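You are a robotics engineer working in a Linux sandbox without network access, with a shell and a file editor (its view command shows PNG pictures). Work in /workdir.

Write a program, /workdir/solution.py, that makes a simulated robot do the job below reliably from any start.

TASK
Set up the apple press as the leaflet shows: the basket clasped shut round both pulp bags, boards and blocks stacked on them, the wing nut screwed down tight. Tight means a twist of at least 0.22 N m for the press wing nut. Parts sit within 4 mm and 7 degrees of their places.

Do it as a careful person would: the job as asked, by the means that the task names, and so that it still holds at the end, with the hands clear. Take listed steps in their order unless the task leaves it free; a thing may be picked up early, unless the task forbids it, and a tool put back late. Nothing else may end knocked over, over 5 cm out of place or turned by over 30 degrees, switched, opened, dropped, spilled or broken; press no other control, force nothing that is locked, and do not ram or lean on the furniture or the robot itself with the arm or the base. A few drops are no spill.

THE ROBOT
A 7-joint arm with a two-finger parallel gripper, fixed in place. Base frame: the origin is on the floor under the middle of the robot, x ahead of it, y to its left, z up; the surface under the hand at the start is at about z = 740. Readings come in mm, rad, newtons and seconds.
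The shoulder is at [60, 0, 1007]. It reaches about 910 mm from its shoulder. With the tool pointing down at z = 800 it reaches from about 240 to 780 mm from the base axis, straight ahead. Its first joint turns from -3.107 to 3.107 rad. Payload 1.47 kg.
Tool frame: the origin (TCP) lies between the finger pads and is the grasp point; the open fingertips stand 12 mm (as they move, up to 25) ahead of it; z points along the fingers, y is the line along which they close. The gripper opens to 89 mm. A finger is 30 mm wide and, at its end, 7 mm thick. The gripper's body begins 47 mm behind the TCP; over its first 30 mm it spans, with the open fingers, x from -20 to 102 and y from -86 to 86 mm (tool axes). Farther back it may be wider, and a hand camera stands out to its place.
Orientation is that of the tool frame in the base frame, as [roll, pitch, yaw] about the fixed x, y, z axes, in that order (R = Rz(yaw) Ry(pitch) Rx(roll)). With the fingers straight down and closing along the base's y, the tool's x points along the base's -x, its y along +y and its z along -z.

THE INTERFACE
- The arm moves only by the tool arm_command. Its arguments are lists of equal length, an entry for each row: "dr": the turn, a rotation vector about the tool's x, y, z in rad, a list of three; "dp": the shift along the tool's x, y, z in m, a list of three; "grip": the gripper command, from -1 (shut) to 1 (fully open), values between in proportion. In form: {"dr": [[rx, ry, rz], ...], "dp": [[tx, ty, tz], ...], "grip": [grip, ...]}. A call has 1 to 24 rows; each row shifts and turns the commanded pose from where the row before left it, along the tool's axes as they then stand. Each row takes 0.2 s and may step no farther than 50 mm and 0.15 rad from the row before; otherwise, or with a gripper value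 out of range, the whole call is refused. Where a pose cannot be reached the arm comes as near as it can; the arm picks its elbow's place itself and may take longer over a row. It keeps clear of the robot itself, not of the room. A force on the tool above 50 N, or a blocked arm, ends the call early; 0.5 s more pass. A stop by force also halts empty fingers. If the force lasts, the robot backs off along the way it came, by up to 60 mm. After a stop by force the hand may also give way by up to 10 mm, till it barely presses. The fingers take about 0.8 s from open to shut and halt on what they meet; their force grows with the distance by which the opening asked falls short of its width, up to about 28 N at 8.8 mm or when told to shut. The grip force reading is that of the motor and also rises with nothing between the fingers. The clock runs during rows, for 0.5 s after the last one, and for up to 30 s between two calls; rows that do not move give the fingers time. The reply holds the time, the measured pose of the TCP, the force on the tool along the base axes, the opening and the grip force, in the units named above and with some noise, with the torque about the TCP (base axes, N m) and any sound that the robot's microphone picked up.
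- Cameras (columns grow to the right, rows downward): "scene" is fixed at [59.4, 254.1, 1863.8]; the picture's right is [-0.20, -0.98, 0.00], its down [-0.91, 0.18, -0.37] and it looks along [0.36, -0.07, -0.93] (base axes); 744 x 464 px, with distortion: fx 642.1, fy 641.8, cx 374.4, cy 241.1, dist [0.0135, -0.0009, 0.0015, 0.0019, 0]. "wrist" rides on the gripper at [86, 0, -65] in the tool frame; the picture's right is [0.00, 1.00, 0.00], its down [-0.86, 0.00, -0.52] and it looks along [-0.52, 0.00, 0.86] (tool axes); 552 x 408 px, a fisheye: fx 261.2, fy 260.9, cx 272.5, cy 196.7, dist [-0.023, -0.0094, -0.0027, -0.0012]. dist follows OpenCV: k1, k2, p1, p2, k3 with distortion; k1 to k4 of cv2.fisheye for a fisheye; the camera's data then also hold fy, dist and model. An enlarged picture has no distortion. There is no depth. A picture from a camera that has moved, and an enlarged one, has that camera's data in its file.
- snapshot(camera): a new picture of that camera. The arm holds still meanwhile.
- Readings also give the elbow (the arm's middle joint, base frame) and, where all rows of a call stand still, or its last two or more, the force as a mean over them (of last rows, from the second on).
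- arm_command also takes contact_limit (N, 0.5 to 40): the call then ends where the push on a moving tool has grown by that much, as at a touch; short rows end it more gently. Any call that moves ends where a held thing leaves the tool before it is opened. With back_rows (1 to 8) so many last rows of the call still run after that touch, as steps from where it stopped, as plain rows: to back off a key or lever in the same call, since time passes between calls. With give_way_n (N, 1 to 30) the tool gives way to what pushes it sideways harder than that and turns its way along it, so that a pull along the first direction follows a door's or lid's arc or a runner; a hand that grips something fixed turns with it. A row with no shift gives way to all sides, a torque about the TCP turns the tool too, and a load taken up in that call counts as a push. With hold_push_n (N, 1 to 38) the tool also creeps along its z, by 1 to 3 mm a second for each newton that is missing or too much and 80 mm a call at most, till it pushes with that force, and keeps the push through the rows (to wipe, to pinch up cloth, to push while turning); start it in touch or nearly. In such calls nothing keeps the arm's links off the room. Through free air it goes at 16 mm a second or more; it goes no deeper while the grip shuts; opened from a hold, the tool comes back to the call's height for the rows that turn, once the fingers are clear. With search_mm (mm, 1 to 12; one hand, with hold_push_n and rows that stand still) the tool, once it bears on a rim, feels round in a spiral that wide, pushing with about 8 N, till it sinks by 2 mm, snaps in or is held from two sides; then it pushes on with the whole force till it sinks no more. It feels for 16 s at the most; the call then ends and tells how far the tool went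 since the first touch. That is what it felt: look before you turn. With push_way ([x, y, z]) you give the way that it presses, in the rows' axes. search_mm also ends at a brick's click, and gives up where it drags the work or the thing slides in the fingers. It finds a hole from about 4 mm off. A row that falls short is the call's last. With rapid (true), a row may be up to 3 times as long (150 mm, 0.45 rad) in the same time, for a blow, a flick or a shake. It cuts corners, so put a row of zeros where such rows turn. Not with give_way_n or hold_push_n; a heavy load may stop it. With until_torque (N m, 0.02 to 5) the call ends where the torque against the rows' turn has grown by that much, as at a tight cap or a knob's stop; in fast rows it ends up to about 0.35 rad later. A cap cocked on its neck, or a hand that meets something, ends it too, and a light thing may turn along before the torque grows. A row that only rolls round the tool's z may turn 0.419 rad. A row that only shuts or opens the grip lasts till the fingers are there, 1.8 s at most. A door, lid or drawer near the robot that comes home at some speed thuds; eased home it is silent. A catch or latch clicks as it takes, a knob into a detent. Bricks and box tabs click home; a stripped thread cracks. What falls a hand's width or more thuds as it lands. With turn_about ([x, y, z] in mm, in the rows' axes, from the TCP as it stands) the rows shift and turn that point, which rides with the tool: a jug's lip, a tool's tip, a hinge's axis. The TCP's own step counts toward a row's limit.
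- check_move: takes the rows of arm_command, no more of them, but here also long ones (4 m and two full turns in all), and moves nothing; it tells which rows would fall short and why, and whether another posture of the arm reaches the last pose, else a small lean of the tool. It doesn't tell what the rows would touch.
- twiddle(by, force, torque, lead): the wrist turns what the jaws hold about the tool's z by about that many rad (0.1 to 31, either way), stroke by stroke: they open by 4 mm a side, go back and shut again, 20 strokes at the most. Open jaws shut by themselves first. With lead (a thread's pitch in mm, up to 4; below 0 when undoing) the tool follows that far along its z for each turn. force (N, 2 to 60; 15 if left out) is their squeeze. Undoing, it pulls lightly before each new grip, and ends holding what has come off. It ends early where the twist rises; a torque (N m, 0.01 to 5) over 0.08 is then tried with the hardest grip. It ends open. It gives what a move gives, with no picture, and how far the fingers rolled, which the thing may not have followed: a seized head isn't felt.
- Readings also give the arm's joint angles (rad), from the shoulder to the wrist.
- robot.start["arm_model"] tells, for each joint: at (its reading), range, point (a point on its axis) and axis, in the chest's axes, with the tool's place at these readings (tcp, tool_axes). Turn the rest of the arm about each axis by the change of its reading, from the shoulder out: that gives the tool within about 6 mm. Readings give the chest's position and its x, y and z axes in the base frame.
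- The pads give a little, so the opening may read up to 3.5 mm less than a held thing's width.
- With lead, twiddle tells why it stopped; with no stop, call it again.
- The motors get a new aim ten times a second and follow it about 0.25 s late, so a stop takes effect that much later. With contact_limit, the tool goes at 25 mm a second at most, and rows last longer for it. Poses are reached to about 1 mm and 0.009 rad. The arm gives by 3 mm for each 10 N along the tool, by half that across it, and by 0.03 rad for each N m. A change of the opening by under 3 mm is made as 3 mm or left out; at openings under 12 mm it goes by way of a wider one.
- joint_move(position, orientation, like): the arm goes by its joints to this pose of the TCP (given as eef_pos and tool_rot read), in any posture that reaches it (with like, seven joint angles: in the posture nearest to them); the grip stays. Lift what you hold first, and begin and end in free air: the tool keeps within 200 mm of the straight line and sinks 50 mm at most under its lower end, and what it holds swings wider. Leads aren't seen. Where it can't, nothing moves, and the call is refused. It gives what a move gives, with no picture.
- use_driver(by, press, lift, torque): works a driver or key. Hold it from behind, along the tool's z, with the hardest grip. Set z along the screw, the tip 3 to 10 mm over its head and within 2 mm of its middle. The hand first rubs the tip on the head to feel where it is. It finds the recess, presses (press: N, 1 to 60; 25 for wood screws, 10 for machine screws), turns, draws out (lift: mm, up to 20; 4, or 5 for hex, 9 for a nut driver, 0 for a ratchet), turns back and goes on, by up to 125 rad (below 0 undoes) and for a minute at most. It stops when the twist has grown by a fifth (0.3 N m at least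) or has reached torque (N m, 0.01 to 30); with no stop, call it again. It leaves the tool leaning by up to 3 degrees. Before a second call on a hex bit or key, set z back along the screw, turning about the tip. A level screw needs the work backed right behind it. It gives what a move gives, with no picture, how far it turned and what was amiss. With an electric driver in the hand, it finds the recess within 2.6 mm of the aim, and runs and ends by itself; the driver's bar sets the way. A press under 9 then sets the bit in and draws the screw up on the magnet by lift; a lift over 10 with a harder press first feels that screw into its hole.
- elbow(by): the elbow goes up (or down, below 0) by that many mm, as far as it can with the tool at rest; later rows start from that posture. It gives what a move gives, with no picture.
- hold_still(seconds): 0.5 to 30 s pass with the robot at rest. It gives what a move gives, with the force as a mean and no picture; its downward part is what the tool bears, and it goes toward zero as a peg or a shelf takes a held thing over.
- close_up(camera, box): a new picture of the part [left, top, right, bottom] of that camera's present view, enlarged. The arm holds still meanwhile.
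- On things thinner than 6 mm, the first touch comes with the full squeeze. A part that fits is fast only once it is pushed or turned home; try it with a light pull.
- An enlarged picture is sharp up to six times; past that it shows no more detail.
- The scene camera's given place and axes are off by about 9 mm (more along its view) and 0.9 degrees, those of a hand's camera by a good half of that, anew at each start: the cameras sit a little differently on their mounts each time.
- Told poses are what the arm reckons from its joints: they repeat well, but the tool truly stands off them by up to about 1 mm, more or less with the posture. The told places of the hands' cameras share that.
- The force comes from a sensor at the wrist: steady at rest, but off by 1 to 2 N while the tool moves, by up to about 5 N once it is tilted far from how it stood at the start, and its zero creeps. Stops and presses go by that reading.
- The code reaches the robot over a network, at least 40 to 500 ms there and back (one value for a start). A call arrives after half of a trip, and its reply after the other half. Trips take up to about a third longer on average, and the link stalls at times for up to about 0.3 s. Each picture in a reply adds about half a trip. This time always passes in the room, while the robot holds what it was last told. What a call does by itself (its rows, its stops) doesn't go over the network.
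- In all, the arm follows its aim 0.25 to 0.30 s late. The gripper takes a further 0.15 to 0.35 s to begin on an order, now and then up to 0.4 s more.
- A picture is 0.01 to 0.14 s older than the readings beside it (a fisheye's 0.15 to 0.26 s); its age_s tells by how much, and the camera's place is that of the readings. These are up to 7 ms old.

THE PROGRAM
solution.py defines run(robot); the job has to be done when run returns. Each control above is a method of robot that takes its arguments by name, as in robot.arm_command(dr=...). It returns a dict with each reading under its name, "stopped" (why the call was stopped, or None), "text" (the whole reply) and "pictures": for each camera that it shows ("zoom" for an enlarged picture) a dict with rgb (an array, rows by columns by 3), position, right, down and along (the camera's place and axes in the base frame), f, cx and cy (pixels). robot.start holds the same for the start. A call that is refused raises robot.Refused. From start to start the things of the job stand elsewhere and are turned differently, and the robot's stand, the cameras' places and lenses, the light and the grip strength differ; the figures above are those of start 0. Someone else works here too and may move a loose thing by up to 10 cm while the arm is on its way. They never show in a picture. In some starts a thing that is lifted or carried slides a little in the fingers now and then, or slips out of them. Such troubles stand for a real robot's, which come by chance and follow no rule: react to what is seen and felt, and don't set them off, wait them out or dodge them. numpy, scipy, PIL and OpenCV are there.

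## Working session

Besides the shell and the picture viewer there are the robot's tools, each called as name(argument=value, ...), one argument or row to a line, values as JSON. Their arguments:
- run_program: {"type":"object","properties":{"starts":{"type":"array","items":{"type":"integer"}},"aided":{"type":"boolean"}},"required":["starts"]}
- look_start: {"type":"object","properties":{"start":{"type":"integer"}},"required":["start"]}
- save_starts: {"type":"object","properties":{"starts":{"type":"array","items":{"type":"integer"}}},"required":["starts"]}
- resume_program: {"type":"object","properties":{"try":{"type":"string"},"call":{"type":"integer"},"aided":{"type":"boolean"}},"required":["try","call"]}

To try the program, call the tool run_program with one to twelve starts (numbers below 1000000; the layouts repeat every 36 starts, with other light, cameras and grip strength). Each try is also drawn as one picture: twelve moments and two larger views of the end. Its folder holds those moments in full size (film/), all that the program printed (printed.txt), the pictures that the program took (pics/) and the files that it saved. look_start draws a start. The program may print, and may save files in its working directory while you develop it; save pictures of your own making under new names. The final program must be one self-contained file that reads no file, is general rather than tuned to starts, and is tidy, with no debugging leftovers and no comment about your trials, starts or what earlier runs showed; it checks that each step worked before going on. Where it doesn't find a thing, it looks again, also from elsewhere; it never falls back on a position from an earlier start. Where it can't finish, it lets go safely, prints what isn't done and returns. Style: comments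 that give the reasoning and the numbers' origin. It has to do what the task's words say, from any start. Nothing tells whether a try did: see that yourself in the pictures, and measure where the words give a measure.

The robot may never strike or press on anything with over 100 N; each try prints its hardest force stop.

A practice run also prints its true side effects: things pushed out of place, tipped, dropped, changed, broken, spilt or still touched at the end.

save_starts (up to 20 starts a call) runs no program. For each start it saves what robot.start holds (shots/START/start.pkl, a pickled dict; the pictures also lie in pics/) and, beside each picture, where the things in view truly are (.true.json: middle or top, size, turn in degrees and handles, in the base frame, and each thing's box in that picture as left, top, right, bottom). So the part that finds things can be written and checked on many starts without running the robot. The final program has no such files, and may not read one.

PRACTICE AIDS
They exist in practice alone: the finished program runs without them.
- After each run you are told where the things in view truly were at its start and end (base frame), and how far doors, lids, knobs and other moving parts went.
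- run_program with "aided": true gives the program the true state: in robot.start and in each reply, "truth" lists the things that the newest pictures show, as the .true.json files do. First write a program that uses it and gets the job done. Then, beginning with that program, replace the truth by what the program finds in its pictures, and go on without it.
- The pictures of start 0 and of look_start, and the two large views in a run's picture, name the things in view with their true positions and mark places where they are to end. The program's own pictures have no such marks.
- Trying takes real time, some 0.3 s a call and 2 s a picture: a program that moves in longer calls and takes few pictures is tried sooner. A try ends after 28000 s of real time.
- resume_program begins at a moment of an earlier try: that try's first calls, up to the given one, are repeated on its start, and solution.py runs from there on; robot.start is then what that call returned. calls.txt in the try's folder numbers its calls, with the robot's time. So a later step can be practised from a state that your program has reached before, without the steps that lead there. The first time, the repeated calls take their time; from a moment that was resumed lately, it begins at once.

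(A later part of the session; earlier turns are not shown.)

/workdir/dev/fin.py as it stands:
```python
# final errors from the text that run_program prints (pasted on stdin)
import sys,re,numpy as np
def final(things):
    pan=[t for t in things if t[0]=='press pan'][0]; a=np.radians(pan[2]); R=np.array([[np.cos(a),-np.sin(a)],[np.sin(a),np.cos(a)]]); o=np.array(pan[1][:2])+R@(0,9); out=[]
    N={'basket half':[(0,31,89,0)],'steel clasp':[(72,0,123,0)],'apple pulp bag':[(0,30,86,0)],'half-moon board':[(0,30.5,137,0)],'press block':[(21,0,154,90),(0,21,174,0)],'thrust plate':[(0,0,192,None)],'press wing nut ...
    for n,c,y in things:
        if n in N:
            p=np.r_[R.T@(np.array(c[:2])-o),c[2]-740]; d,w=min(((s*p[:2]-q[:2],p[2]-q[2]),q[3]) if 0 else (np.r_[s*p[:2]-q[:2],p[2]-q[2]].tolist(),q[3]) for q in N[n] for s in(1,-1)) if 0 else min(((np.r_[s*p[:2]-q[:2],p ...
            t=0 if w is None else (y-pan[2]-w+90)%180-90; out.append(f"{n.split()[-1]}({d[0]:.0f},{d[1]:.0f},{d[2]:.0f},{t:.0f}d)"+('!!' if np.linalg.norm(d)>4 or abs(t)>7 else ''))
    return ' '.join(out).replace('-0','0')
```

run_program(
  starts=[34,35,63,145,147,150,152,157,165,167],
)

```text
start 34: the program ran to its end; ended at 969 s after 352 calls; force stops 0; side effects: none; picture: runs/057_start34/film.png
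truly, at the start (base frame, mm): press pan middle [551.0, 100.0, 847.0], turned -90.0 degrees; basket half middle [479.0, 374.0, 787.0], turned 93.0 degrees; steel clasp middle [552.0, -316.0, 769.0], turned -87.0 degrees; apple pulp bag middle [598.0, 494.0, 784.0], turned 171.0 degrees; half-moon board middle [361.0, 294.0, 747.0], turned -105.0 degrees; basket half middle [564.0, 327.0, 787.0], turned -87.0 degrees; steel clasp middle [554.0, -366.0, 769.0], turned -87.0 degrees; apple pulp bag middle [438.0, 600.0, 784.0], turned -91.0 degrees; half-moon board middle [319.0, 483.0, 747.0], turned 126.0 degrees; press block middle [482.0, -98.0, 750.0], turned -12.0 degrees; press block middle [605.0, -221.0, 750.0], turned -135.0 degrees; press block middle [366.0, -3.0, 750.0], turned 133.0 degrees; press block middle [409.0, -265.0, 750.0], turned 69.0 degrees; thrust plate middle [370.0, 177.0, 748.0], turned 76.0 degrees; press wing nut middle [367.0, -114.0, 752.0], turned 46.0 degrees
truly, at the end (base frame, mm): press pan middle [551.0, 100.0, 847.0], turned -90.0 degrees; basket half middle [527.0, 100.0, 829.0], turned 90.0 degrees; steel clasp middle [560.0, 28.0, 863.0], turned -91.0 degrees; apple pulp bag middle [589.0, 99.0, 826.0], turned -85.0 degrees; half-moon board middle [593.0, 99.0, 877.0], turned -90.0 degrees; basket half middle [593.0, 99.0, 829.0], turned -90.0 degrees; steel clasp middle [560.0, 172.0, 863.0], turned -92.0 degrees; apple pulp bag middle [530.0, 101.0, 826.0], turned 90.0 degrees; half-moon board middle [399.0, 212.0, 752.0], turned 113.0 degrees; press block middle [482.0, -98.0, 750.0], turned -12.0 degrees; press block middle [605.0, -221.0, 750.0], turned -135.0 degrees; press block middle [366.0, -3.0, 750.0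], turned 133.0 degrees; press block middle [409.0, -265.0, 750.0], turned 69.0 degrees; thrust plate middle [370.0, 177.0, 748.0], turned 76.0 degrees; press wing nut middle [367.0, -114.0, 752.0], turned 46.0 degrees; clasp holder middle [553.0, -340.0, 752.0], turned -87.0 degrees
Trying again, since the bag was not where it was thought to be.
The board slipped out of the fingers.
Trying again, since the board was not where it was thought to be.
Stopped, since a board was not found.
Not done: 1 x board not in place
Not done: 2 x block not in place
Not done: 2 x block not in place
Not done: 1 x plate not in place
Not done: 1 x nut not in place

start 35: the program ran to its end; ended at 1370 s after 592 calls; force stops 0; side effects: none; picture: runs/057_start35/film.png
truly, at the start (base frame, mm): press pan middle [406.0, 334.0, 847.0], turned 135.0 degrees; basket half middle [259.0, 461.0, 787.0], turned -48.0 degrees; steel clasp middle [681.0, 142.0, 769.0], turned -37.0 degrees; apple pulp bag middle [2.0, 548.0, 784.0], turned 59.0 degrees; half-moon board middle [187.0, 382.0, 747.0], turned -176.0 degrees; basket half middle [296.0, 578.0, 787.0], turned 119.0 degrees; steel clasp middle [721.0, 113.0, 769.0], turned -37.0 degrees; apple pulp bag middle [172.0, 696.0, 784.0], turned -67.0 degrees; half-moon board middle [142.0, 593.0, 747.0], turned -50.0 degrees; press block middle [524.0, 49.0, 750.0], turned -169.0 degrees; press block middle [614.0, 351.0, 750.0], turned 119.0 degrees; press block middle [535.0, 417.0, 750.0], turned -60.0 degrees; press block middle [756.0, 28.0, 750.0], turned -176.0 degrees; thrust plate middle [480.0, 180.0, 748.0], turned -66.0 degrees; press wing nut middle [666.0, 248.0, 752.0], turned 58.0 degrees
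truly, at the end (base frame, mm): press pan middle [406.0, 334.0, 847.0], turned 135.0 degrees; basket half middle [422.0, 351.0, 829.0], turned -45.0 degrees; steel clasp middle [451.0, 277.0, 863.0], turned 135.0 degrees; apple pulp bag middle [421.0, 348.0, 826.0], turned -45.0 degrees; half-moon board middle [421.0, 350.0, 877.0], turned -45.0 degrees; basket half middle [377.0, 305.0, 829.0], turned 135.0 degrees; steel clasp middle [349.0, 378.0, 863.0], turned -44.0 degrees; apple pulp bag middle [382.0, 306.0, 826.0], turned 135.0 degrees; half-moon board middle [378.0, 306.0, 877.0], turned 135.0 degrees; press block middle [414.0, 343.0, 914.0], turned -46.0 degrees; press block middle [386.0, 343.0, 894.0], turned 44.0 degrees; press block middle [415.0, 313.0, 894.0], turned 45.0 degrees; press block middle [385.0, 314.0, 914.0], turned 134.0 degrees; thrust plate middle [400.0, 328.0, 932.0], turned -114.0 degrees; press wing nut middle [400.0, 328.0, 952.0], turned 117.0 degrees
Trying again, since the board was not where it was thought to be.
The nut is tight, at 0.39 N m.
Not done: a bag sits 4.8 mm and 1 degrees off its place

start 63: the program ran to its end; ended at 1586 s after 584 calls; force stops 0; side effects: none; picture: runs/057_start63/film.png
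truly, at the start (base frame, mm): press pan middle [437.0, 469.0, 847.0], turned -44.0 degrees; basket half middle [212.0, 549.0, 787.0], turned -70.0 degrees; steel clasp middle [704.0, 195.0, 769.0], turned -75.0 degrees; apple pulp bag middle [227.0, 752.0, 784.0], turned -7.0 degrees; half-moon board middle [172.0, 411.0, 747.0], turned -14.0 degrees; basket half middle [340.0, 649.0, 787.0], turned -63.0 degrees; steel clasp middle [717.0, 146.0, 769.0], turned -75.0 degrees; apple pulp bag middle [125.0, 676.0, 784.0], turned -172.0 degrees; half-moon board middle [16.0, 597.0, 747.0], turned 108.0 degrees; press block middle [542.0, 152.0, 750.0], turned -45.0 degrees; press block middle [585.0, 266.0, 750.0], turned 151.0 degrees; press block middle [459.0, 183.0, 750.0], turned 50.0 degrees; press block middle [710.0, 301.0, 750.0], turned -137.0 degrees; thrust plate middle [350.0, 294.0, 748.0], turned 163.0 degrees; press wing nut middle [499.0, 330.0, 752.0], turned -146.0 degrees
truly, at the end (base frame, mm): press pan middle [437.0, 469.0, 847.0], turned -44.0 degrees; basket half middle [466.0, 499.0, 829.0], turned -44.0 degrees; steel clasp middle [495.0, 426.0, 863.0], turned -44.0 degrees; apple pulp bag middle [425.0, 454.0, 826.0], turned 136.0 degrees; half-moon board middle [466.0, 500.0, 877.0], turned -44.0 degrees; basket half middle [421.0, 453.0, 829.0], turned 136.0 degrees; steel clasp middle [392.0, 527.0, 863.0], turned 136.0 degrees; apple pulp bag middle [465.0, 498.0, 826.0], turned -43.0 degrees; half-moon board middle [422.0, 454.0, 877.0], turned 136.0 degrees; press block middle [430.0, 461.0, 914.0], turned 136.0 degrees; press block middle [458.0, 461.0, 894.0], turned 46.0 degrees; press block middle [428.0, 490.0, 894.0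], turned 46.0 degrees; press block middle [459.0, 491.0, 914.0], turned 138.0 degrees; thrust plate middle [443.0, 475.0, 932.0], turned 116.0 degrees; press wing nut middle [443.0, 476.0, 952.0], turned -35.0 degrees
The nut is tight, at 0.38 N m.

start 145: the program ran to its end; ended at 1624 s after 653 calls; force stops 0; side effects: none; picture: runs/057_start145/film.png
truly, at the start (base frame, mm): press pan middle [389.0, 531.0, 847.0], turned -45.0 degrees; basket half middle [189.0, 625.0, 787.0], turned -29.0 degrees; steel clasp middle [615.0, 281.0, 769.0], turned -27.0 degrees; apple pulp bag middle [173.0, 824.0, 784.0], turned 51.0 degrees; half-moon board middle [257.0, 368.0, 747.0], turned -38.0 degrees; basket half middle [248.0, 716.0, 787.0], turned -40.0 degrees; steel clasp middle [660.0, 258.0, 769.0], turned -27.0 degrees; apple pulp bag middle [31.0, 661.0, 784.0], turned 58.0 degrees; half-moon board middle [85.0, 540.0, 747.0], turned 154.0 degrees; press block middle [591.0, 168.0, 750.0], turned -126.0 degrees; press block middle [546.0, 327.0, 750.0], turned -117.0 degrees; press block middle [339.0, 391.0, 750.0], turned -45.0 degrees; press block middle [731.0, 154.0, 750.0], turned 122.0 degrees; thrust plate middle [538.0, 441.0, 748.0], turned 121.0 degrees; press wing nut middle [412.0, 245.0, 752.0], turned 99.0 degrees
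truly, at the end (base frame, mm): press pan middle [385.0, 519.0, 847.0], turned -46.0 degrees; basket half middle [415.0, 548.0, 829.0], turned -46.0 degrees; steel clasp middle [342.0, 577.0, 863.0], turned 135.0 degrees; apple pulp bag middle [414.0, 548.0, 826.0], turned -46.0 degrees; half-moon board middle [413.0, 548.0, 877.0], turned -46.0 degrees; basket half middle [369.0, 503.0, 829.0], turned 133.0 degrees; steel clasp middle [441.0, 473.0, 863.0], turned -46.0 degrees; apple pulp bag middle [369.0, 505.0, 826.0], turned 136.0 degrees; half-moon board middle [369.0, 502.0, 877.0], turned 134.0 degrees; press block middle [408.0, 540.0, 914.0], turned -47.0 degrees; press block middle [379.0, 541.0, 894.0], turned -137.0 degrees; press block middle [407.0, 512.0, 894.0], turned 45.0 degrees; press block middle [376.0, 512.0, 914.0], turned 133.0 degrees; thrust plate middle [392.0, 525.0, 932.0], turned 71.0 degrees; press wing nut middle [392.0, 526.0, 952.0], turned -26.0 degrees
Trying again, since the bag was not where it was thought to be.
The nut is tight, at 0.36 N m.

start 147: the program ran to its end; ended at 1688 s after 598 calls; force stops 0; side effects: none; picture: runs/057_start147/film.png
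truly, at the start (base frame, mm): press pan middle [542.0, 55.0, 847.0], turned -91.0 degrees; basket half middle [371.0, 253.0, 787.0], turned -95.0 degrees; steel clasp middle [531.0, -367.0, 769.0], turned -95.0 degrees; apple pulp bag middle [604.0, 464.0, 784.0], turned -132.0 degrees; half-moon board middle [324.0, 40.0, 747.0], turned -78.0 degrees; basket half middle [514.0, 284.0, 787.0], turned -70.0 degrees; steel clasp middle [526.0, -417.0, 769.0], turned -95.0 degrees; apple pulp bag middle [489.0, 476.0, 784.0], turned -96.0 degrees; half-moon board middle [348.0, 460.0, 747.0], turned 54.0 degrees; press block middle [591.0, -165.0, 750.0], turned -67.0 degrees; press block middle [399.0, -35.0, 750.0], turned -85.0 degrees; press block middle [335.0, -140.0, 750.0], turned -67.0 degrees; press block middle [377.0, -426.0, 750.0], turned 68.0 degrees; thrust plate middle [484.0, -158.0, 748.0], turned 161.0 degrees; press wing nut middle [365.0, -277.0, 752.0], turned -13.0 degrees; clasp holder middle [529.0, -391.0, 752.0], turned -95.0 degrees
truly, at the end (base frame, mm): press pan middle [542.0, 55.0, 847.0], turned -91.0 degrees; basket half middle [584.0, 54.0, 829.0], turned -90.0 degrees; steel clasp middle [551.0, -17.0, 863.0], turned -94.0 degrees; apple pulp bag middle [522.0, 58.0, 826.0], turned 87.0 degrees; half-moon board middle [582.0, 53.0, 877.0], turned -91.0 degrees; basket half middle [519.0, 56.0, 829.0], turned 89.0 degrees; steel clasp middle [552.0, 127.0, 863.0], turned -93.0 degrees; half-moon board middle [521.0, 56.0, 877.0], turned 89.0 degrees; press block middle [551.0, 35.0, 894.0], turned 179.0 degrees; press block middle [551.0, 77.0, 894.0], turned 178.0 degrees; press block middle [530.0, 58.0, 914.0], turned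 -95.0 degrees; press block middle [570.0, 55.0, 914.0], turned -93.0 degrees; thrust plate middle [550.0, 55.0, 932.0], turned -116.0 degrees; press wing nut middle [551.0, 55.0, 952.0], turned 66.0 degrees
Trying again, since the block was not where it was thought to be.
The nut is tight, at 0.36 N m.

start 150: the program ran to its end; ended at 1534 s after 713 calls; force stops 0; side effects: none; picture: runs/057_start150/film.png
truly, at the start (base frame, mm): press pan middle [477.0, 438.0, 847.0], turned -47.0 degrees; basket half middle [281.0, 516.0, 787.0], turned -54.0 degrees; steel clasp middle [686.0, 125.0, 769.0], turned -12.0 degrees; apple pulp bag middle [251.0, 708.0, 784.0], turned 57.0 degrees; half-moon board middle [171.0, 471.0, 747.0], turned -66.0 degrees; basket half middle [385.0, 622.0, 787.0], turned -23.0 degrees; steel clasp middle [735.0, 115.0, 769.0], turned -12.0 degrees; apple pulp bag middle [141.0, 648.0, 784.0], turned -54.0 degrees; half-moon board middle [20.0, 674.0, 747.0], turned 59.0 degrees; press block middle [570.0, 311.0, 750.0], turned -64.0 degrees; press block middle [652.0, 228.0, 750.0], turned 175.0 degrees; press block middle [520.0, 230.0, 750.0], turned 98.0 degrees; press block middle [788.0, 183.0, 750.0], turned -29.0 degrees; thrust plate middle [354.0, 302.0, 748.0], turned 35.0 degrees; press wing nut middle [597.0, 55.0, 752.0], turned 127.0 degrees
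truly, at the end (base frame, mm): press pan middle [477.0, 438.0, 847.0], turned -47.0 degrees; basket half middle [459.0, 422.0, 829.0], turned 133.0 degrees; steel clasp middle [531.0, 391.0, 863.0], turned -50.0 degrees; apple pulp bag middle [506.0, 465.0, 826.0], turned -47.0 degrees; half-moon board middle [507.0, 465.0, 877.0], turned -48.0 degrees; basket half middle [507.0, 466.0, 829.0], turned -48.0 degrees; steel clasp middle [435.0, 497.0, 863.0], turned -48.0 degrees; apple pulp bag middle [465.0, 424.0, 826.0], turned 131.0 degrees; half-moon board middle [459.0, 422.0, 877.0], turned 132.0 degrees; press block middle [498.0, 429.0, 894.0], turned 43.0 degrees; press block middle [498.0, 458.0, 914.0], turned 133.0 degrees; press block middle [469.0, 459.0, 894.0], turned 43.0 degrees; press block middle [468.0, 430.0, 914.0], turned -47.0 degrees; thrust plate middle [483.0, 445.0, 932.0], turned -13.0 degrees; press wing nut middle [484.0, 444.0, 952.0], turned -40.0 degrees
Trying again, since the board was not where it was thought to be.
Trying again, since the board was not where it was thought to be.
The nut is tight, at 0.37 N m.
Not done: a bag sits 4.2 mm and 2 degrees off its place

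start 152: the program ran to its end; ended at 1406 s after 590 calls; force stops 0; side effects: none; picture: runs/057_start152/film.png
truly, at the start (base frame, mm): press pan middle [551.0, 100.0, 847.0], turned -90.0 degrees; basket half middle [318.0, 104.0, 787.0], turned 160.0 degrees; steel clasp middle [570.0, -312.0, 769.0], turned -83.0 degrees; apple pulp bag middle [425.0, 658.0, 784.0], turned 10.0 degrees; half-moon board middle [413.0, 256.0, 747.0], turned -155.0 degrees; basket half middle [629.0, 345.0, 787.0], turned -95.0 degrees; steel clasp middle [576.0, -361.0, 769.0], turned -83.0 degrees; apple pulp bag middle [562.0, 589.0, 784.0], turned -21.0 degrees; half-moon board middle [402.0, 488.0, 747.0], turned 166.0 degrees; press block middle [508.0, -43.0, 750.0], turned -26.0 degrees; press block middle [495.0, -285.0, 750.0], turned 58.0 degrees; press block middle [609.0, -108.0, 750.0], turned -32.0 degrees; press block middle [470.0, -138.0, 750.0], turned 68.0 degrees; thrust plate middle [381.0, -74.0, 748.0], turned -69.0 degrees; press wing nut middle [416.0, -359.0, 752.0], turned 92.0 degrees
truly, at the end (base frame, mm): press pan middle [551.0, 100.0, 847.0], turned -90.0 degrees; basket half middle [593.0, 99.0, 829.0], turned -91.0 degrees; steel clasp middle [561.0, 171.0, 863.0], turned 89.0 degrees; apple pulp bag middle [592.0, 99.0, 826.0], turned -87.0 degrees; half-moon board middle [528.0, 99.0, 877.0], turned 89.0 degrees; basket half middle [528.0, 100.0, 829.0], turned 89.0 degrees; steel clasp middle [559.0, 27.0, 863.0], turned -90.0 degrees; apple pulp bag middle [529.0, 101.0, 826.0], turned 91.0 degrees; half-moon board middle [593.0, 99.0, 877.0], turned -90.0 degrees; press block middle [561.0,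 122.0, 894.0], turned 0.0 degrees; press block middle [541.0, 101.0, 914.0], turned -90.0 degrees; press block middle [561.0, 79.0, 894.0], turned 0.0 degrees; press block middle [582.0, 99.0, 914.0], turned 90.0 degrees; thrust plate middle [561.0, 100.0, 932.0], turned -162.0 degrees; press wing nut middle [560.0, 100.0, 952.0], turned -81.0 degrees
The nut is tight, at 0.56 N m.

start 157: the program ran to its end; ended at 1264 s after 532 calls; force stops 0; side effects: none; picture: runs/057_start157/film.png
truly, at the start (base frame, mm): press pan middle [534.0, 51.0, 847.0], turned -87.0 degrees; basket half middle [391.0, 306.0, 787.0], turned 15.0 degrees; steel clasp middle [616.0, -342.0, 769.0], turned -99.0 degrees; apple pulp bag middle [586.0, 505.0, 784.0], turned 92.0 degrees; half-moon board middle [320.0, 125.0, 747.0], turned -107.0 degrees; basket half middle [601.0, 283.0, 787.0], turned -83.0 degrees; steel clasp middle [609.0, -391.0, 769.0], turned -99.0 degrees; apple pulp bag middle [413.0, 526.0, 784.0], turned 178.0 degrees; half-moon board middle [339.0, 440.0, 747.0], turned 165.0 degrees; press block middle [388.0, 113.0, 750.0], turned 95.0 degrees; press block middle [569.0, -137.0, 750.0], turned -100.0 degrees; press block middle [348.0, -218.0, 750.0], turned -22.0 degrees; press block middle [451.0, -315.0, 750.0], turned -165.0 degrees; thrust plate middle [485.0, -218.0, 748.0], turned -14.0 degrees; press wing nut middle [376.0, -124.0, 752.0], turned 175.0 degrees; clasp holder middle [613.0, -365.0, 752.0], turned -99.0 degrees
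truly, at the end (base frame, mm): press pan middle [534.0, 51.0, 847.0], turned -87.0 degrees; basket half middle [511.0, 49.0, 829.0], turned 94.0 degrees; steel clasp middle [547.0, -21.0, 863.0], turned -84.0 degrees; apple pulp bag middle [575.0, 51.0, 826.0], turned -87.0 degrees; half-moon board middle [575.0, 53.0, 877.0], turned -87.0 degrees; basket half middle [576.0, 53.0, 829.0], turned -87.0 degrees; steel clasp middle [539.0, 122.0, 863.0], turned -86.0 degrees; half-moon board middle [511.0, 49.0, 877.0], turned 94.0 degrees; press block middle [544.0, 30.0, 894.0], turned 2.0 degrees; press block middle [542.0, 73.0, 894.0], turned 2.0 degrees; press block middle [564.0, 51.0, 914.0], turned -89.0 degrees; press block middle [522.0, 52.0, 914.0], turned -89.0 degrees; thrust plate middle [543.0, 51.0, 932.0], turned -107.0 degrees; press wing nut middle [543.0, 52.0, 952.0], turned -104.0 degrees
The nut is tight, at 0.37 N m.

start 165: the program ran to its end; ended at 1438 s after 600 calls; force stops 0; side effects: none; picture: runs/057_start165/film.png
truly, at the start (base frame, mm): press pan middle [460.0, 390.0, 847.0], turned -45.0 degrees; basket half middle [373.0, 198.0, 787.0], turned -86.0 degrees; steel clasp middle [769.0, 163.0, 769.0], turned -51.0 degrees; apple pulp bag middle [230.0, 701.0, 784.0], turned -29.0 degrees; half-moon board middle [239.0, 344.0, 747.0], turned -125.0 degrees; basket half middle [355.0, 598.0, 787.0], turned 146.0 degrees; steel clasp middle [801.0, 124.0, 769.0], turned -51.0 degrees; apple pulp bag middle [87.0, 509.0, 784.0], turned -3.0 degrees; half-moon board middle [-10.0, 671.0, 747.0], turned -143.0 degrees; press block middle [274.0, 462.0, 750.0], turned -12.0 degrees; press block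 middle [613.0, 264.0, 750.0], turned 45.0 degrees; press block middle [578.0, 313.0, 750.0], turned -118.0 degrees; press block middle [671.0, 229.0, 750.0], turned -177.0 degrees; thrust plate middle [537.0, 115.0, 748.0], turned 145.0 degrees; press wing nut middle [625.0, -1.0, 752.0], turned 5.0 degrees
truly, at the end (base frame, mm): press pan middle [460.0, 390.0, 847.0], turned -45.0 degrees; basket half middle [489.0, 420.0, 829.0], turned -44.0 degrees; steel clasp middle [517.0, 346.0, 863.0], turned 136.0 degrees; apple pulp bag middle [488.0, 420.0, 826.0], turned -46.0 degrees; half-moon board middle [488.0, 418.0, 877.0], turned -44.0 degrees; basket half middle [443.0, 373.0, 829.0], turned 136.0 degrees; steel clasp middle [414.0, 447.0, 863.0], turned -43.0 degrees; half-moon board middle [443.0, 373.0, 877.0], turned 137.0 degrees; press block middle [482.0, 410.0, 914.0], turned 135.0 degrees; press block middle [451.0, 411.0, 894.0], turned 45.0 degrees; press block middle [482.0, 382.0, 894.0], turned -136.0 degrees; press block middle [451.0, 382.0, 914.0], turned -45.0 degrees; thrust plate middle [467.0, 396.0, 932.0], turned 98.0 degrees; press wing nut middle [467.0, 396.0, 952.0], turned 138.0 degrees
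The block slipped out of the fingers.
Trying again, since the block was not where it was thought to be.
The nut is tight, at 0.40 N m.

start 167: the program ran to its end; ended at 1534 s after 599 calls; force stops 0; side effects: none; picture: runs/057_start167/film.png
truly, at the start (base frame, mm): press pan middle [540.0, -16.0, 847.0], turned -94.0 degrees; basket half middle [435.0, 215.0, 787.0], turned -87.0 degrees; steel clasp middle [577.0, -353.0, 769.0], turned -102.0 degrees; apple pulp bag middle [468.0, 511.0, 784.0], turned 164.0 degrees; half-moon board middle [306.0, 224.0, 747.0], turned 122.0 degrees; basket half middle [572.0, 374.0, 787.0], turned 137.0 degrees; steel clasp middle [567.0, -402.0, 769.0], turned -102.0 degrees; apple pulp bag middle [558.0, 191.0, 784.0], turned -82.0 degrees; half-moon board middle [368.0, 461.0, 747.0], turned -84.0 degrees; press block middle [643.0, -314.0, 750.0], turned 90.0 degrees; press block middle [331.0, -251.0, 750.0], turned 35.0 degrees; press block middle [583.0, -166.0, 750.0], turned 12.0 degrees; press block middle [560.0, -528.0, 750.0], turned -145.0 degrees; thrust plate middle [354.0, -16.0, 748.0], turned 26.0 degrees; press wing nut middle [396.0, -394.0, 752.0], turned 73.0 degrees; clasp holder middle [572.0, -377.0, 752.0], turned -102.0 degrees
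truly, at the end (base frame, mm): press pan middle [540.0, -16.0, 847.0], turned -94.0 degrees; basket half middle [517.0, -15.0, 829.0], turned 86.0 degrees; steel clasp middle [555.0, 55.0, 863.0], turned -96.0 degrees; apple pulp bag middle [580.0, -21.0, 826.0], turned -93.0 degrees; half-moon board middle [517.0, -15.0, 877.0], turned 86.0 degrees; basket half middle [582.0, -19.0, 829.0], turned -95.0 degrees; steel clasp middle [544.0, -88.0, 863.0], turned 86.0 degrees; apple pulp bag middle [522.0, -13.0, 826.0], turned 86.0 degrees; half-moon board middle [581.0, -18.0, 877.0], turned -94.0 degrees; press block middle [549.0, -37.0, 894.0], turned -4.0 degrees; press block middle [528.0, -14.0, 914.0], turned -95.0 degrees; press block middle [551.0, 5.0, 894.0], turned -4.0 degrees; press block middle [570.0, -16.0, 914.0], turned 86.0 degrees; thrust plate middle [550.0, -16.0, 932.0], turned 111.0 degrees; press wing nut middle [550.0, -17.0, 952.0], turned 81.0 degrees
The block slipped out of the fingers.
Trying again, since the block was not where it was thought to be.
The nut is tight, at 0.37 N m.
```

```bash
cd /workdir; cat dev/fin2.py; ls runs/057_start34 runs/057_start34/film; ls runs/057_start34/pics | tail -30
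```

```text
import sys,re; sys.path.insert(0,'/workdir/dev')
from fin import final
for line in sys.stdin:
    if ':' not in line: continue
    tag,rest=line.split(':',1)
    things=[(m[0].strip(),[float(x) for x in m[1].split(',')],float(m[2])) for m in re.findall(r'([a-z\- ]+) middle \[([^\]]*)\], turned (-?[\d.]+)',rest)]
    print(tag,final(things))
runs/057_start34:
calls.txt
film
film.png
pics
printed.txt
solution.py

runs/057_start34/film:
00_0s.png
01_39s.png
02_63s.png
03_111s.png
04_168s.png
05_238s.png
06_298s.png
07_427s.png
08_532s.png
09_734s.png
10_863s.png
11_969s.png
373_wrist.json
373_wrist.png
375_wrist.json
375_wrist.png
376_zoom.json
376_zoom.png
379_zoom.json
379_zoom.png
380_zoom.json
380_zoom.png
382_zoom.json
382_zoom.png
386_wrist.json
386_wrist.png
388_wrist.json
388_wrist.png
390_wrist.json
390_wrist.png
392_wrist.json
392_wrist.png
394_wrist.json
394_wrist.png
396_wrist.json
396_wrist.png
398_wrist.json
398_wrist.png
400_wrist.json
400_wrist.png
403_wrist.json
403_wrist.png
```

View /workdir/runs/057_start34/film.png

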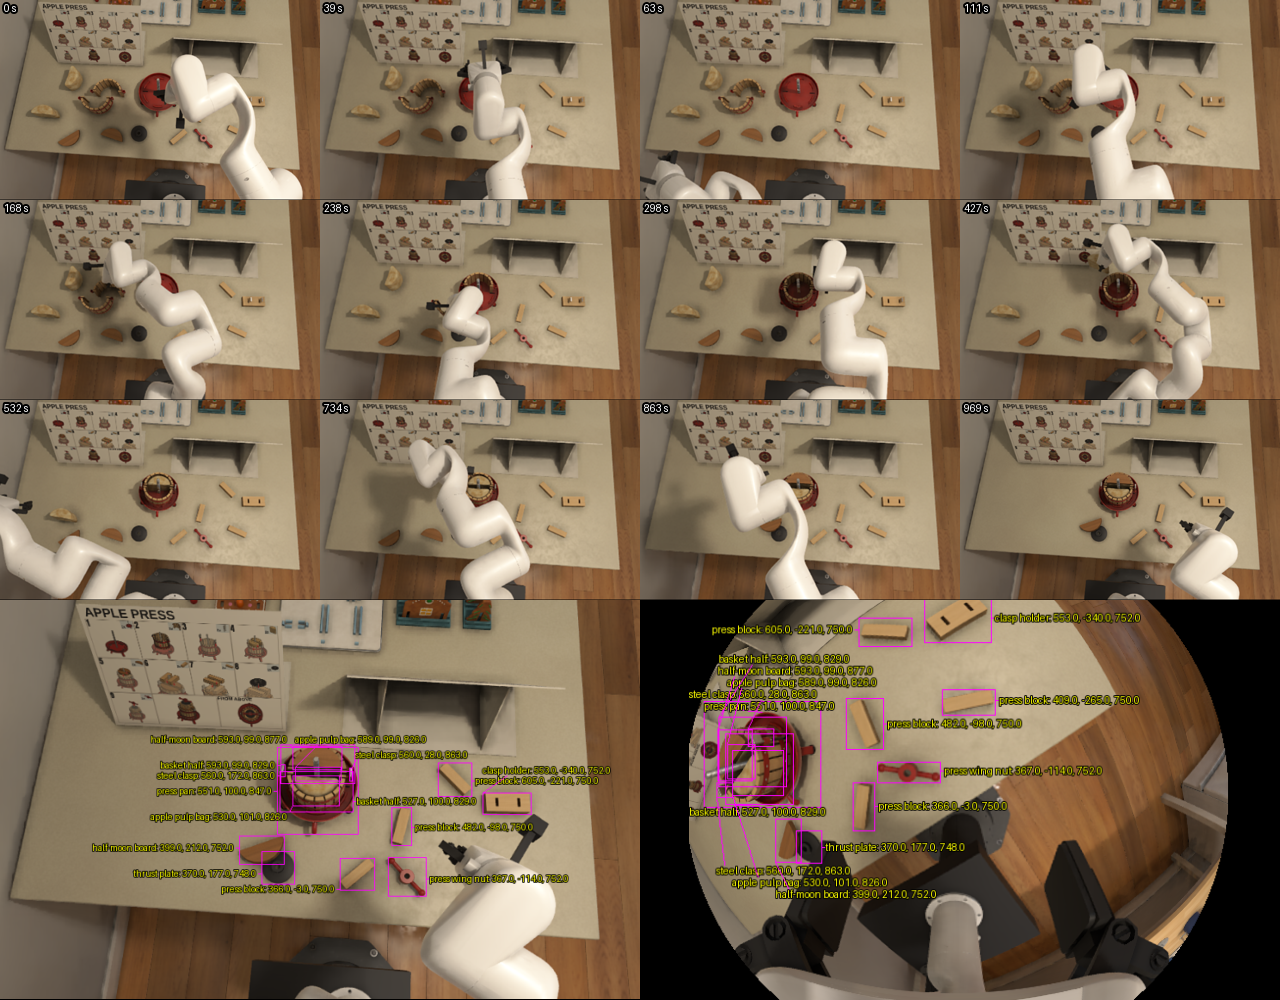

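```bash
cd /workdir; cat dev/fin.py; python dev/fin2.py <<'E'
34: press pan middle [551.0, 100.0, 847.0], turned -90.0 degrees; basket half middle [527.0, 100.0, 829.0], turned 90.0 degrees; steel clasp middle [560.0, 28.0, 863.0], turned -91.0 degrees; apple pulp bag middle [589.0, 99.0, 826.0], turned -85.0 degrees; half-moon board middle [593.0, 99.0, 877.0], turned -90.0 degrees; basket half middle [593.0, 99.0, 829.0], turned -90.0 degrees; steel clasp middle [560.0, 172.0, 863.0], turned -92.0 degrees; apple pulp bag middle [530.0, 101.0, 826.0], turned 90.0 degrees
35: press pan middle [406.0, 334.0, 847.0], turned 135.0 degrees; basket half middle [422.0, 351.0, 829.0], turned -45.0 degrees; steel clasp middle [451.0, 277.0, 863.0], turned 135.0 degrees; apple pulp bag middle [421.0, 348.0, 826.0], turned -45.0 degrees; half-moon board middle [421.0, 350.0, 877.0], turned -45.0 degrees; basket half middle [377.0, 305.0, 829.0], turned 135.0 degrees; steel clasp middle [349.0, 378.0, 863.0], turned -44.0 degrees; apple pulp bag middle [382.0, 306.0, 826.0], turned 135.0 degrees; half-moon board middle [378.0, 306.0, 877.0], turned 135.0 degrees; press block middle [414.0, 343.0, 914.0], turned -46.0 degrees; press block middle [386.0, 343.0, 894.0], turned 44.0 degrees; press block middle [415.0, 313.0, 894.0], turned 45.0 degrees; press block middle [385.0, 314.0, 914.0], turned 134.0 degrees; thrust plate middle [400.0, 328.0, 932.0], turned -114.0 degrees; press wing nut middle [400.0, 328.0, 952.0], turned 117.0 degrees
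63: press pan middle [437.0, 469.0, 847.0], turned -44.0 degrees; basket half middle [466.0, 499.0, 829.0], turned -44.0 degrees; steel clasp middle [495.0, 426.0, 863.0], turned -44.0 degrees; apple pulp bag middle [425.0, 454.0, 826.0], turned 136.0 degrees; half-moon board middle [466.0, 500.0, 877.0], turned -44.0 degrees; basket half middle [421.0, 453.0, 829.0], turned 136.0 degrees; steel clasp middle [392.0, 527.0, 863.0], turned 136.0 degrees; apple pulp bag middle [465.0, 498.0, 826.0], turned -43.0 degrees; half-moon board middle [422.0, 454.0, 877.0], turned 136.0 degrees; press block middle [430.0, 461.0, 914.0], turned 136.0 degrees; press block middle [458.0, 461.0, 894.0], turned 46.0 degrees; press block middle [428.0, 490.0, 894.0], turned 46.0 degrees; press block middle [459.0, 491.0, 914.0], turned 138.0 degrees; thrust plate middle [443.0, 475.0, 932.0], turned 116.0 degrees; press wing nut middle [443.0, 476.0, 952.0], turned -35.0 degrees
145: press pan middle [385.0, 519.0, 847.0], turned -46.0 degrees; basket half middle [415.0, 548.0, 829.0], turned -46.0 degrees; steel clasp middle [342.0, 577.0, 863.0], turned 135.0 degrees; apple pulp bag middle [414.0, 548.0, 826.0], turned -46.0 degrees; half-moon board middle [413.0, 548.0, 877.0], turned -46.0 degrees; basket half middle [369.0, 503.0, 829.0], turned 133.0 degrees; steel clasp middle [441.0, 473.0, 863.0], turned -46.0 degrees; apple pulp bag middle [369.0, 505.0, 826.0], turned 136.0 degrees; half-moon board middle [369.0, 502.0, 877.0], turned 134.0 degrees; press block middle [408.0, 540.0, 914.0], turned -47.0 degrees; press block middle [379.0, 541.0, 894.0], turned -137.0 degrees; press block middle [407.0, 512.0, 894.0], turned 45.0 degrees; press block middle [376.0, 512.0, 914.0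], turned 133.0 degrees; thrust plate middle [392.0, 525.0, 932.0], turned 71.0 degrees; press wing nut middle [392.0, 526.0, 952.0], turned -26.0 degrees
147: press pan middle [542.0, 55.0, 847.0], turned -91.0 degrees; basket half middle [584.0, 54.0, 829.0], turned -90.0 degrees; steel clasp middle [551.0, -17.0, 863.0], turned -94.0 degrees; apple pulp bag middle [522.0, 58.0, 826.0], turned 87.0 degrees; half-moon board middle [582.0, 53.0, 877.0], turned -91.0 degrees; basket half middle [519.0, 56.0, 829.0], turned 89.0 degrees; steel clasp middle [552.0, 127.0, 863.0], turned -93.0 degrees; half-moon board middle [521.0, 56.0, 877.0], turned 89.0 degrees; press block middle [551.0, 35.0, 894.0], turned 179.0 degrees; press block middle [551.0, 77.0, 894.0], turned 178.0 degrees; press block middle [530.0, 58.0, 914.0], turned -95.0 degrees; press block middle [570.0, 55.0, 914.0], turned -93.0 degrees; thrust plate middle [550.0, 55.0, 932.0], turned -116.0 degrees; press wing nut middle [551.0, 55.0, 952.0], turned 66.0 degrees
150: press pan middle [477.0, 438.0, 847.0], turned -47.0 degrees; basket half middle [459.0, 422.0, 829.0], turned 133.0 degrees; steel clasp middle [531.0, 391.0, 863.0], turned -50.0 degrees; apple pulp bag middle [506.0, 465.0, 826.0], turned -47.0 degrees; half-moon board middle [507.0, 465.0, 877.0], turned -48.0 degrees; basket half middle [507.0, 466.0, 829.0], turned -48.0 degrees; steel clasp middle [435.0, 497.0, 863.0], turned -48.0 degrees; apple pulp bag middle [465.0, 424.0, 826.0], turned 131.0 degrees; half-moon board middle [459.0, 422.0, 877.0], turned 132.0 degrees; press block middle [498.0, 429.0, 894.0], turned 43.0 degrees; press block middle [498.0, 458.0, 914.0], turned 133.0 degrees; press block middle [469.0, 459.0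, 894.0], turned 43.0 degrees; press block middle [468.0, 430.0, 914.0], turned -47.0 degrees; thrust plate middle [483.0, 445.0, 932.0], turned -13.0 degrees; press wing nut middle [484.0, 444.0, 952.0], turned -40.0 degrees
152: press pan middle [551.0, 100.0, 847.0], turned -90.0 degrees; basket half middle [593.0, 99.0, 829.0], turned -91.0 degrees; steel clasp middle [561.0, 171.0, 863.0], turned 89.0 degrees; apple pulp bag middle [592.0, 99.0, 826.0], turned -87.0 degrees; half-moon board middle [528.0, 99.0, 877.0], turned 89.0 degrees; basket half middle [528.0, 100.0, 829.0], turned 89.0 degrees; steel clasp middle [559.0, 27.0, 863.0], turned -90.0 degrees; apple pulp bag middle [529.0, 101.0, 826.0], turned 91.0 degrees; half-moon board middle [593.0, 99.0, 877.0], turned -90.0 degrees; press block middle [561.0, 122.0, 894.0], turned 0.0 degrees; press block middle [541.0, 101.0, 914.0], turned -90.0 degrees; press block middle [561.0, 79.0, 894.0], turned 0.0 degrees; press block middle [582.0, 99.0, 914.0], turned 90.0 degrees; thrust plate middle [561.0, 100.0, 932.0], turned -162.0 degrees; press wing nut middle [560.0, 100.0, 952.0], turned -81.0 degrees
157: press pan middle [534.0, 51.0, 847.0], turned -87.0 degrees; basket half middle [511.0, 49.0, 829.0], turned 94.0 degrees; steel clasp middle [547.0, -21.0, 863.0], turned -84.0 degrees; apple pulp bag middle [575.0, 51.0, 826.0], turned -87.0 degrees; half-moon board middle [575.0, 53.0, 877.0], turned -87.0 degrees; basket half middle [576.0, 53.0, 829.0], turned -87.0 degrees; steel clasp middle [539.0, 122.0, 863.0], turned -86.0 degrees; half-moon board middle [511.0, 49.0, 877.0], turned 94.0 degrees; press block middle [544.0, 30.0, 894.0], turned 2.0 degrees; press block middle [542.0, 73.0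, 894.0], turned 2.0 degrees; press block middle [564.0, 51.0, 914.0], turned -89.0 degrees; press block middle [522.0, 52.0, 914.0], turned -89.0 degrees; thrust plate middle [543.0, 51.0, 932.0], turned -107.0 degrees; press wing nut middle [543.0, 52.0, 952.0], turned -104.0 degrees
165: press pan middle [460.0, 390.0, 847.0], turned -45.0 degrees; basket half middle [489.0, 420.0, 829.0], turned -44.0 degrees; steel clasp middle [517.0, 346.0, 863.0], turned 136.0 degrees; apple pulp bag middle [488.0, 420.0, 826.0], turned -46.0 degrees; half-moon board middle [488.0, 418.0, 877.0], turned -44.0 degrees; basket half middle [443.0, 373.0, 829.0], turned 136.0 degrees; steel clasp middle [414.0, 447.0, 863.0], turned -43.0 degrees; half-moon board middle [443.0, 373.0, 877.0], turned 137.0 degrees; press block middle [482.0, 410.0, 914.0], turned 135.0 degrees; press block middle [451.0, 411.0, 894.0], turned 45.0 degrees; press block middle [482.0, 382.0, 894.0], turned -136.0 degrees; press block middle [451.0, 382.0, 914.0], turned -45.0 degrees; thrust plate middle [467.0, 396.0, 932.0], turned 98.0 degrees; press wing nut middle [467.0, 396.0, 952.0], turned 138.0 degrees
167: press pan middle [540.0, -16.0, 847.0], turned -94.0 degrees; basket half middle [517.0, -15.0, 829.0], turned 86.0 degrees; steel clasp middle [555.0, 55.0, 863.0], turned -96.0 degrees; apple pulp bag middle [580.0, -21.0, 826.0], turned -93.0 degrees; half-moon board middle [517.0, -15.0, 877.0], turned 86.0 degrees; basket half middle [582.0, -19.0, 829.0], turned -95.0 degrees; steel clasp middle [544.0, -88.0, 863.0], turned 86.0 degrees; apple pulp bag middle [522.0, -13.0, 826.0], turned 86.0 degrees; half-moon board middle [581.0, -18.0, 877.0], turned -94.0 degrees; press block middle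 [549.0, -37.0, 894.0], turned -4.0 degrees; press block middle [528.0, -14.0, 914.0], turned -95.0 degrees; press block middle [551.0, 5.0, 894.0], turned -4.0 degrees; press block middle [570.0, -16.0, 914.0], turned 86.0 degrees; thrust plate middle [550.0, -16.0, 932.0], turned 111.0 degrees; press wing nut middle [550.0, -17.0, 952.0], turned 81.0 degrees
E
```

```text
# final errors from the text that run_program prints (pasted on stdin)
import sys,re,numpy as np
def final(things):
    pan=[t for t in things if t[0]=='press pan'][0]; a=np.radians(pan[2]); R=np.array([[np.cos(a),-np.sin(a)],[np.sin(a),np.cos(a)]]); o=np.array(pan[1][:2])+R@(0,9); out=[]
    N={'basket half':[(0,31,89,0)],'steel clasp':[(72,0,123,0)],'apple pulp bag':[(0,30,86,0)],'half-moon board':[(0,30.5,137,0)],'press block':[(21,0,154,90),(0,21,174,0)],'thrust plate':[(0,0,192,None)],'press wing nut':[(0,0,212,None)]}
    for n,c,y in things:
        if n in N:
            p=np.r_[R.T@(np.array(c[:2])-o),c[2]-740]; d,w=min(((s*p[:2]-q[:2],p[2]-q[2]),q[3]) if 0 else (np.r_[s*p[:2]-q[:2],p[2]-q[2]].tolist(),q[3]) for q in N[n] for s in(1,-1)) if 0 else min(((np.r_[s*p[:2]-q[:2],p[2]-q[2]],q[3]) for q in N[n] for s in(1,-1)),key=lambda e:np.linalg.norm(e[0]))
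            t=0 if w is None else (y-pan[2]-w+90)%180-90; out.append(f"{n.split()[-1]}({d[0]:.0f},{d[1]:.0f},{d[2]:.0f},{t:.0f}d)"+('!!' if np.linalg.norm(d)>4 or abs(t)>7 else ''))
    return ' '.join(out).replace('-0','0')
34 half(0,2,0,0d) clasp(0,0,0,-1d) bag(1,-1,0,5d) board(1,2,0,0d) half(1,2,0,0d) clasp(0,0,0,-2d) bag(1,0,0,0d)
35 half(-1,1,0,0d) clasp(0,1,0,0d) bag(1,0,0,0d) board(-1,0,0,0d) half(0,1,0,0d) clasp(-1,0,0,1d) bag(-3,-2,0,0d) board(0,0,0,0d) block(-1,0,0,-1d) block(0,-1,0,-1d) block(0,1,0,0d) block(1,-1,0,-1d) plate(0,-1,0,0d) nut(0,-1,0,0d)
63 half(0,2,0,0d) clasp(0,0,0,0d) bag(-2,-2,0,0d) board(-1,3,0,0d) half(0,1,0,0d) clasp(1,-1,0,0d) bag(0,1,0,1d) board(0,0,0,0d) block(-1,-1,0,0d) block(0,0,0,0d) block(0,0,0,0d) block(1,1,0,2d) plate(0,-1,0,0d) nut(-1,0,0,0d)
145 half(0,2,0,0d) clasp(0,0,0,1d) bag(-1,2,0,0d) board(-1,1,0,0d) half(0,1,0,-1d) clasp(0,-1,0,0d) bag(1,0,0,2d) board(-1,2,0,0d) block(1,1,0,-1d) block(-1,-2,0,-1d) block(-1,2,0,1d) block(1,-1,0,-1d) plate(1,0,0,0d) nut(0,1,0,0d)
147 half(0,2,0,1d) clasp(0,1,0,-3d) bag(3,-1,0,-2d) board(1,1,0,0d) half(1,1,0,0d) clasp(0,0,0,-2d) board(1,0,0,0d) block(-1,0,0,0d) block(1,0,0,-1d) block(3,0,0,-4d) block(0,-2,0,-2d) plate(0,-1,0,0d) nut(0,0,0,0d)
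150 half(1,2,0,0d) clasp(-1,-2,0,-3d) bag(0,1,0,0d) board(1,1,0,-1d) half(0,1,0,-1d) clasp(0,-1,0,-1d) bag(-2,-3,0,-2d) board(1,3,0,-1d) block(0,0,0,0d) block(0,-1,0,0d) block(0,1,0,0d) block(0,0,0,0d) plate(-1,0,0,0d) nut(0,0,0,0d)
152 half(1,2,0,-1d) clasp(-1,-1,0,-1d) bag(1,2,0,3d) board(-1,2,0,-1d) half(0,1,0,-1d) clasp(1,-1,0,0d) bag(1,1,0,1d) board(1,2,0,0d) block(1,-1,0,0d) block(1,-2,0,0d) block(0,1,0,0d) block(1,1,0,0d) plate(0,1,0,0d) nut(0,0,0,0d)
157 half(-1,1,0,1d) clasp(1,0,0,3d) bag(2,2,0,0d) board(0,2,0,0d) half(0,2,0,0d) clasp(-1,0,0,1d) board(-1,2,0,1d) block(0,0,0,-1d) block(1,0,0,-1d) block(2,0,0,-2d) block(2,0,0,-2d) plate(0,0,0,0d) nut(-1,0,0,0d)
165 half(-1,2,0,1d) clasp(-1,0,0,1d) bag(-1,2,0,-1d) board(0,0,0,1d) half(0,2,0,1d) clasp(1,1,0,2d) board(0,3,0,2d) block(1,0,0,0d) block(0,1,0,0d) block(0,1,0,-1d) block(1,0,0,0d) plate(1,0,0,0d) nut(1,0,0,0d)
167 half(-1,1,0,0d) clasp(0,-1,0,-2d) bag(2,1,0,1d) board(-1,2,0,0d) half(0,2,0,-1d) clasp(0,0,0,0d) bag(2,-3,0,0d) board(-1,2,0,0d) block(-1,1,0,0d) block(1,0,0,-1d) block(1,-1,0,0d) block(-2,0,0,0d) plate(-1,1,0,0d) nut(0,1,0,0d)
```

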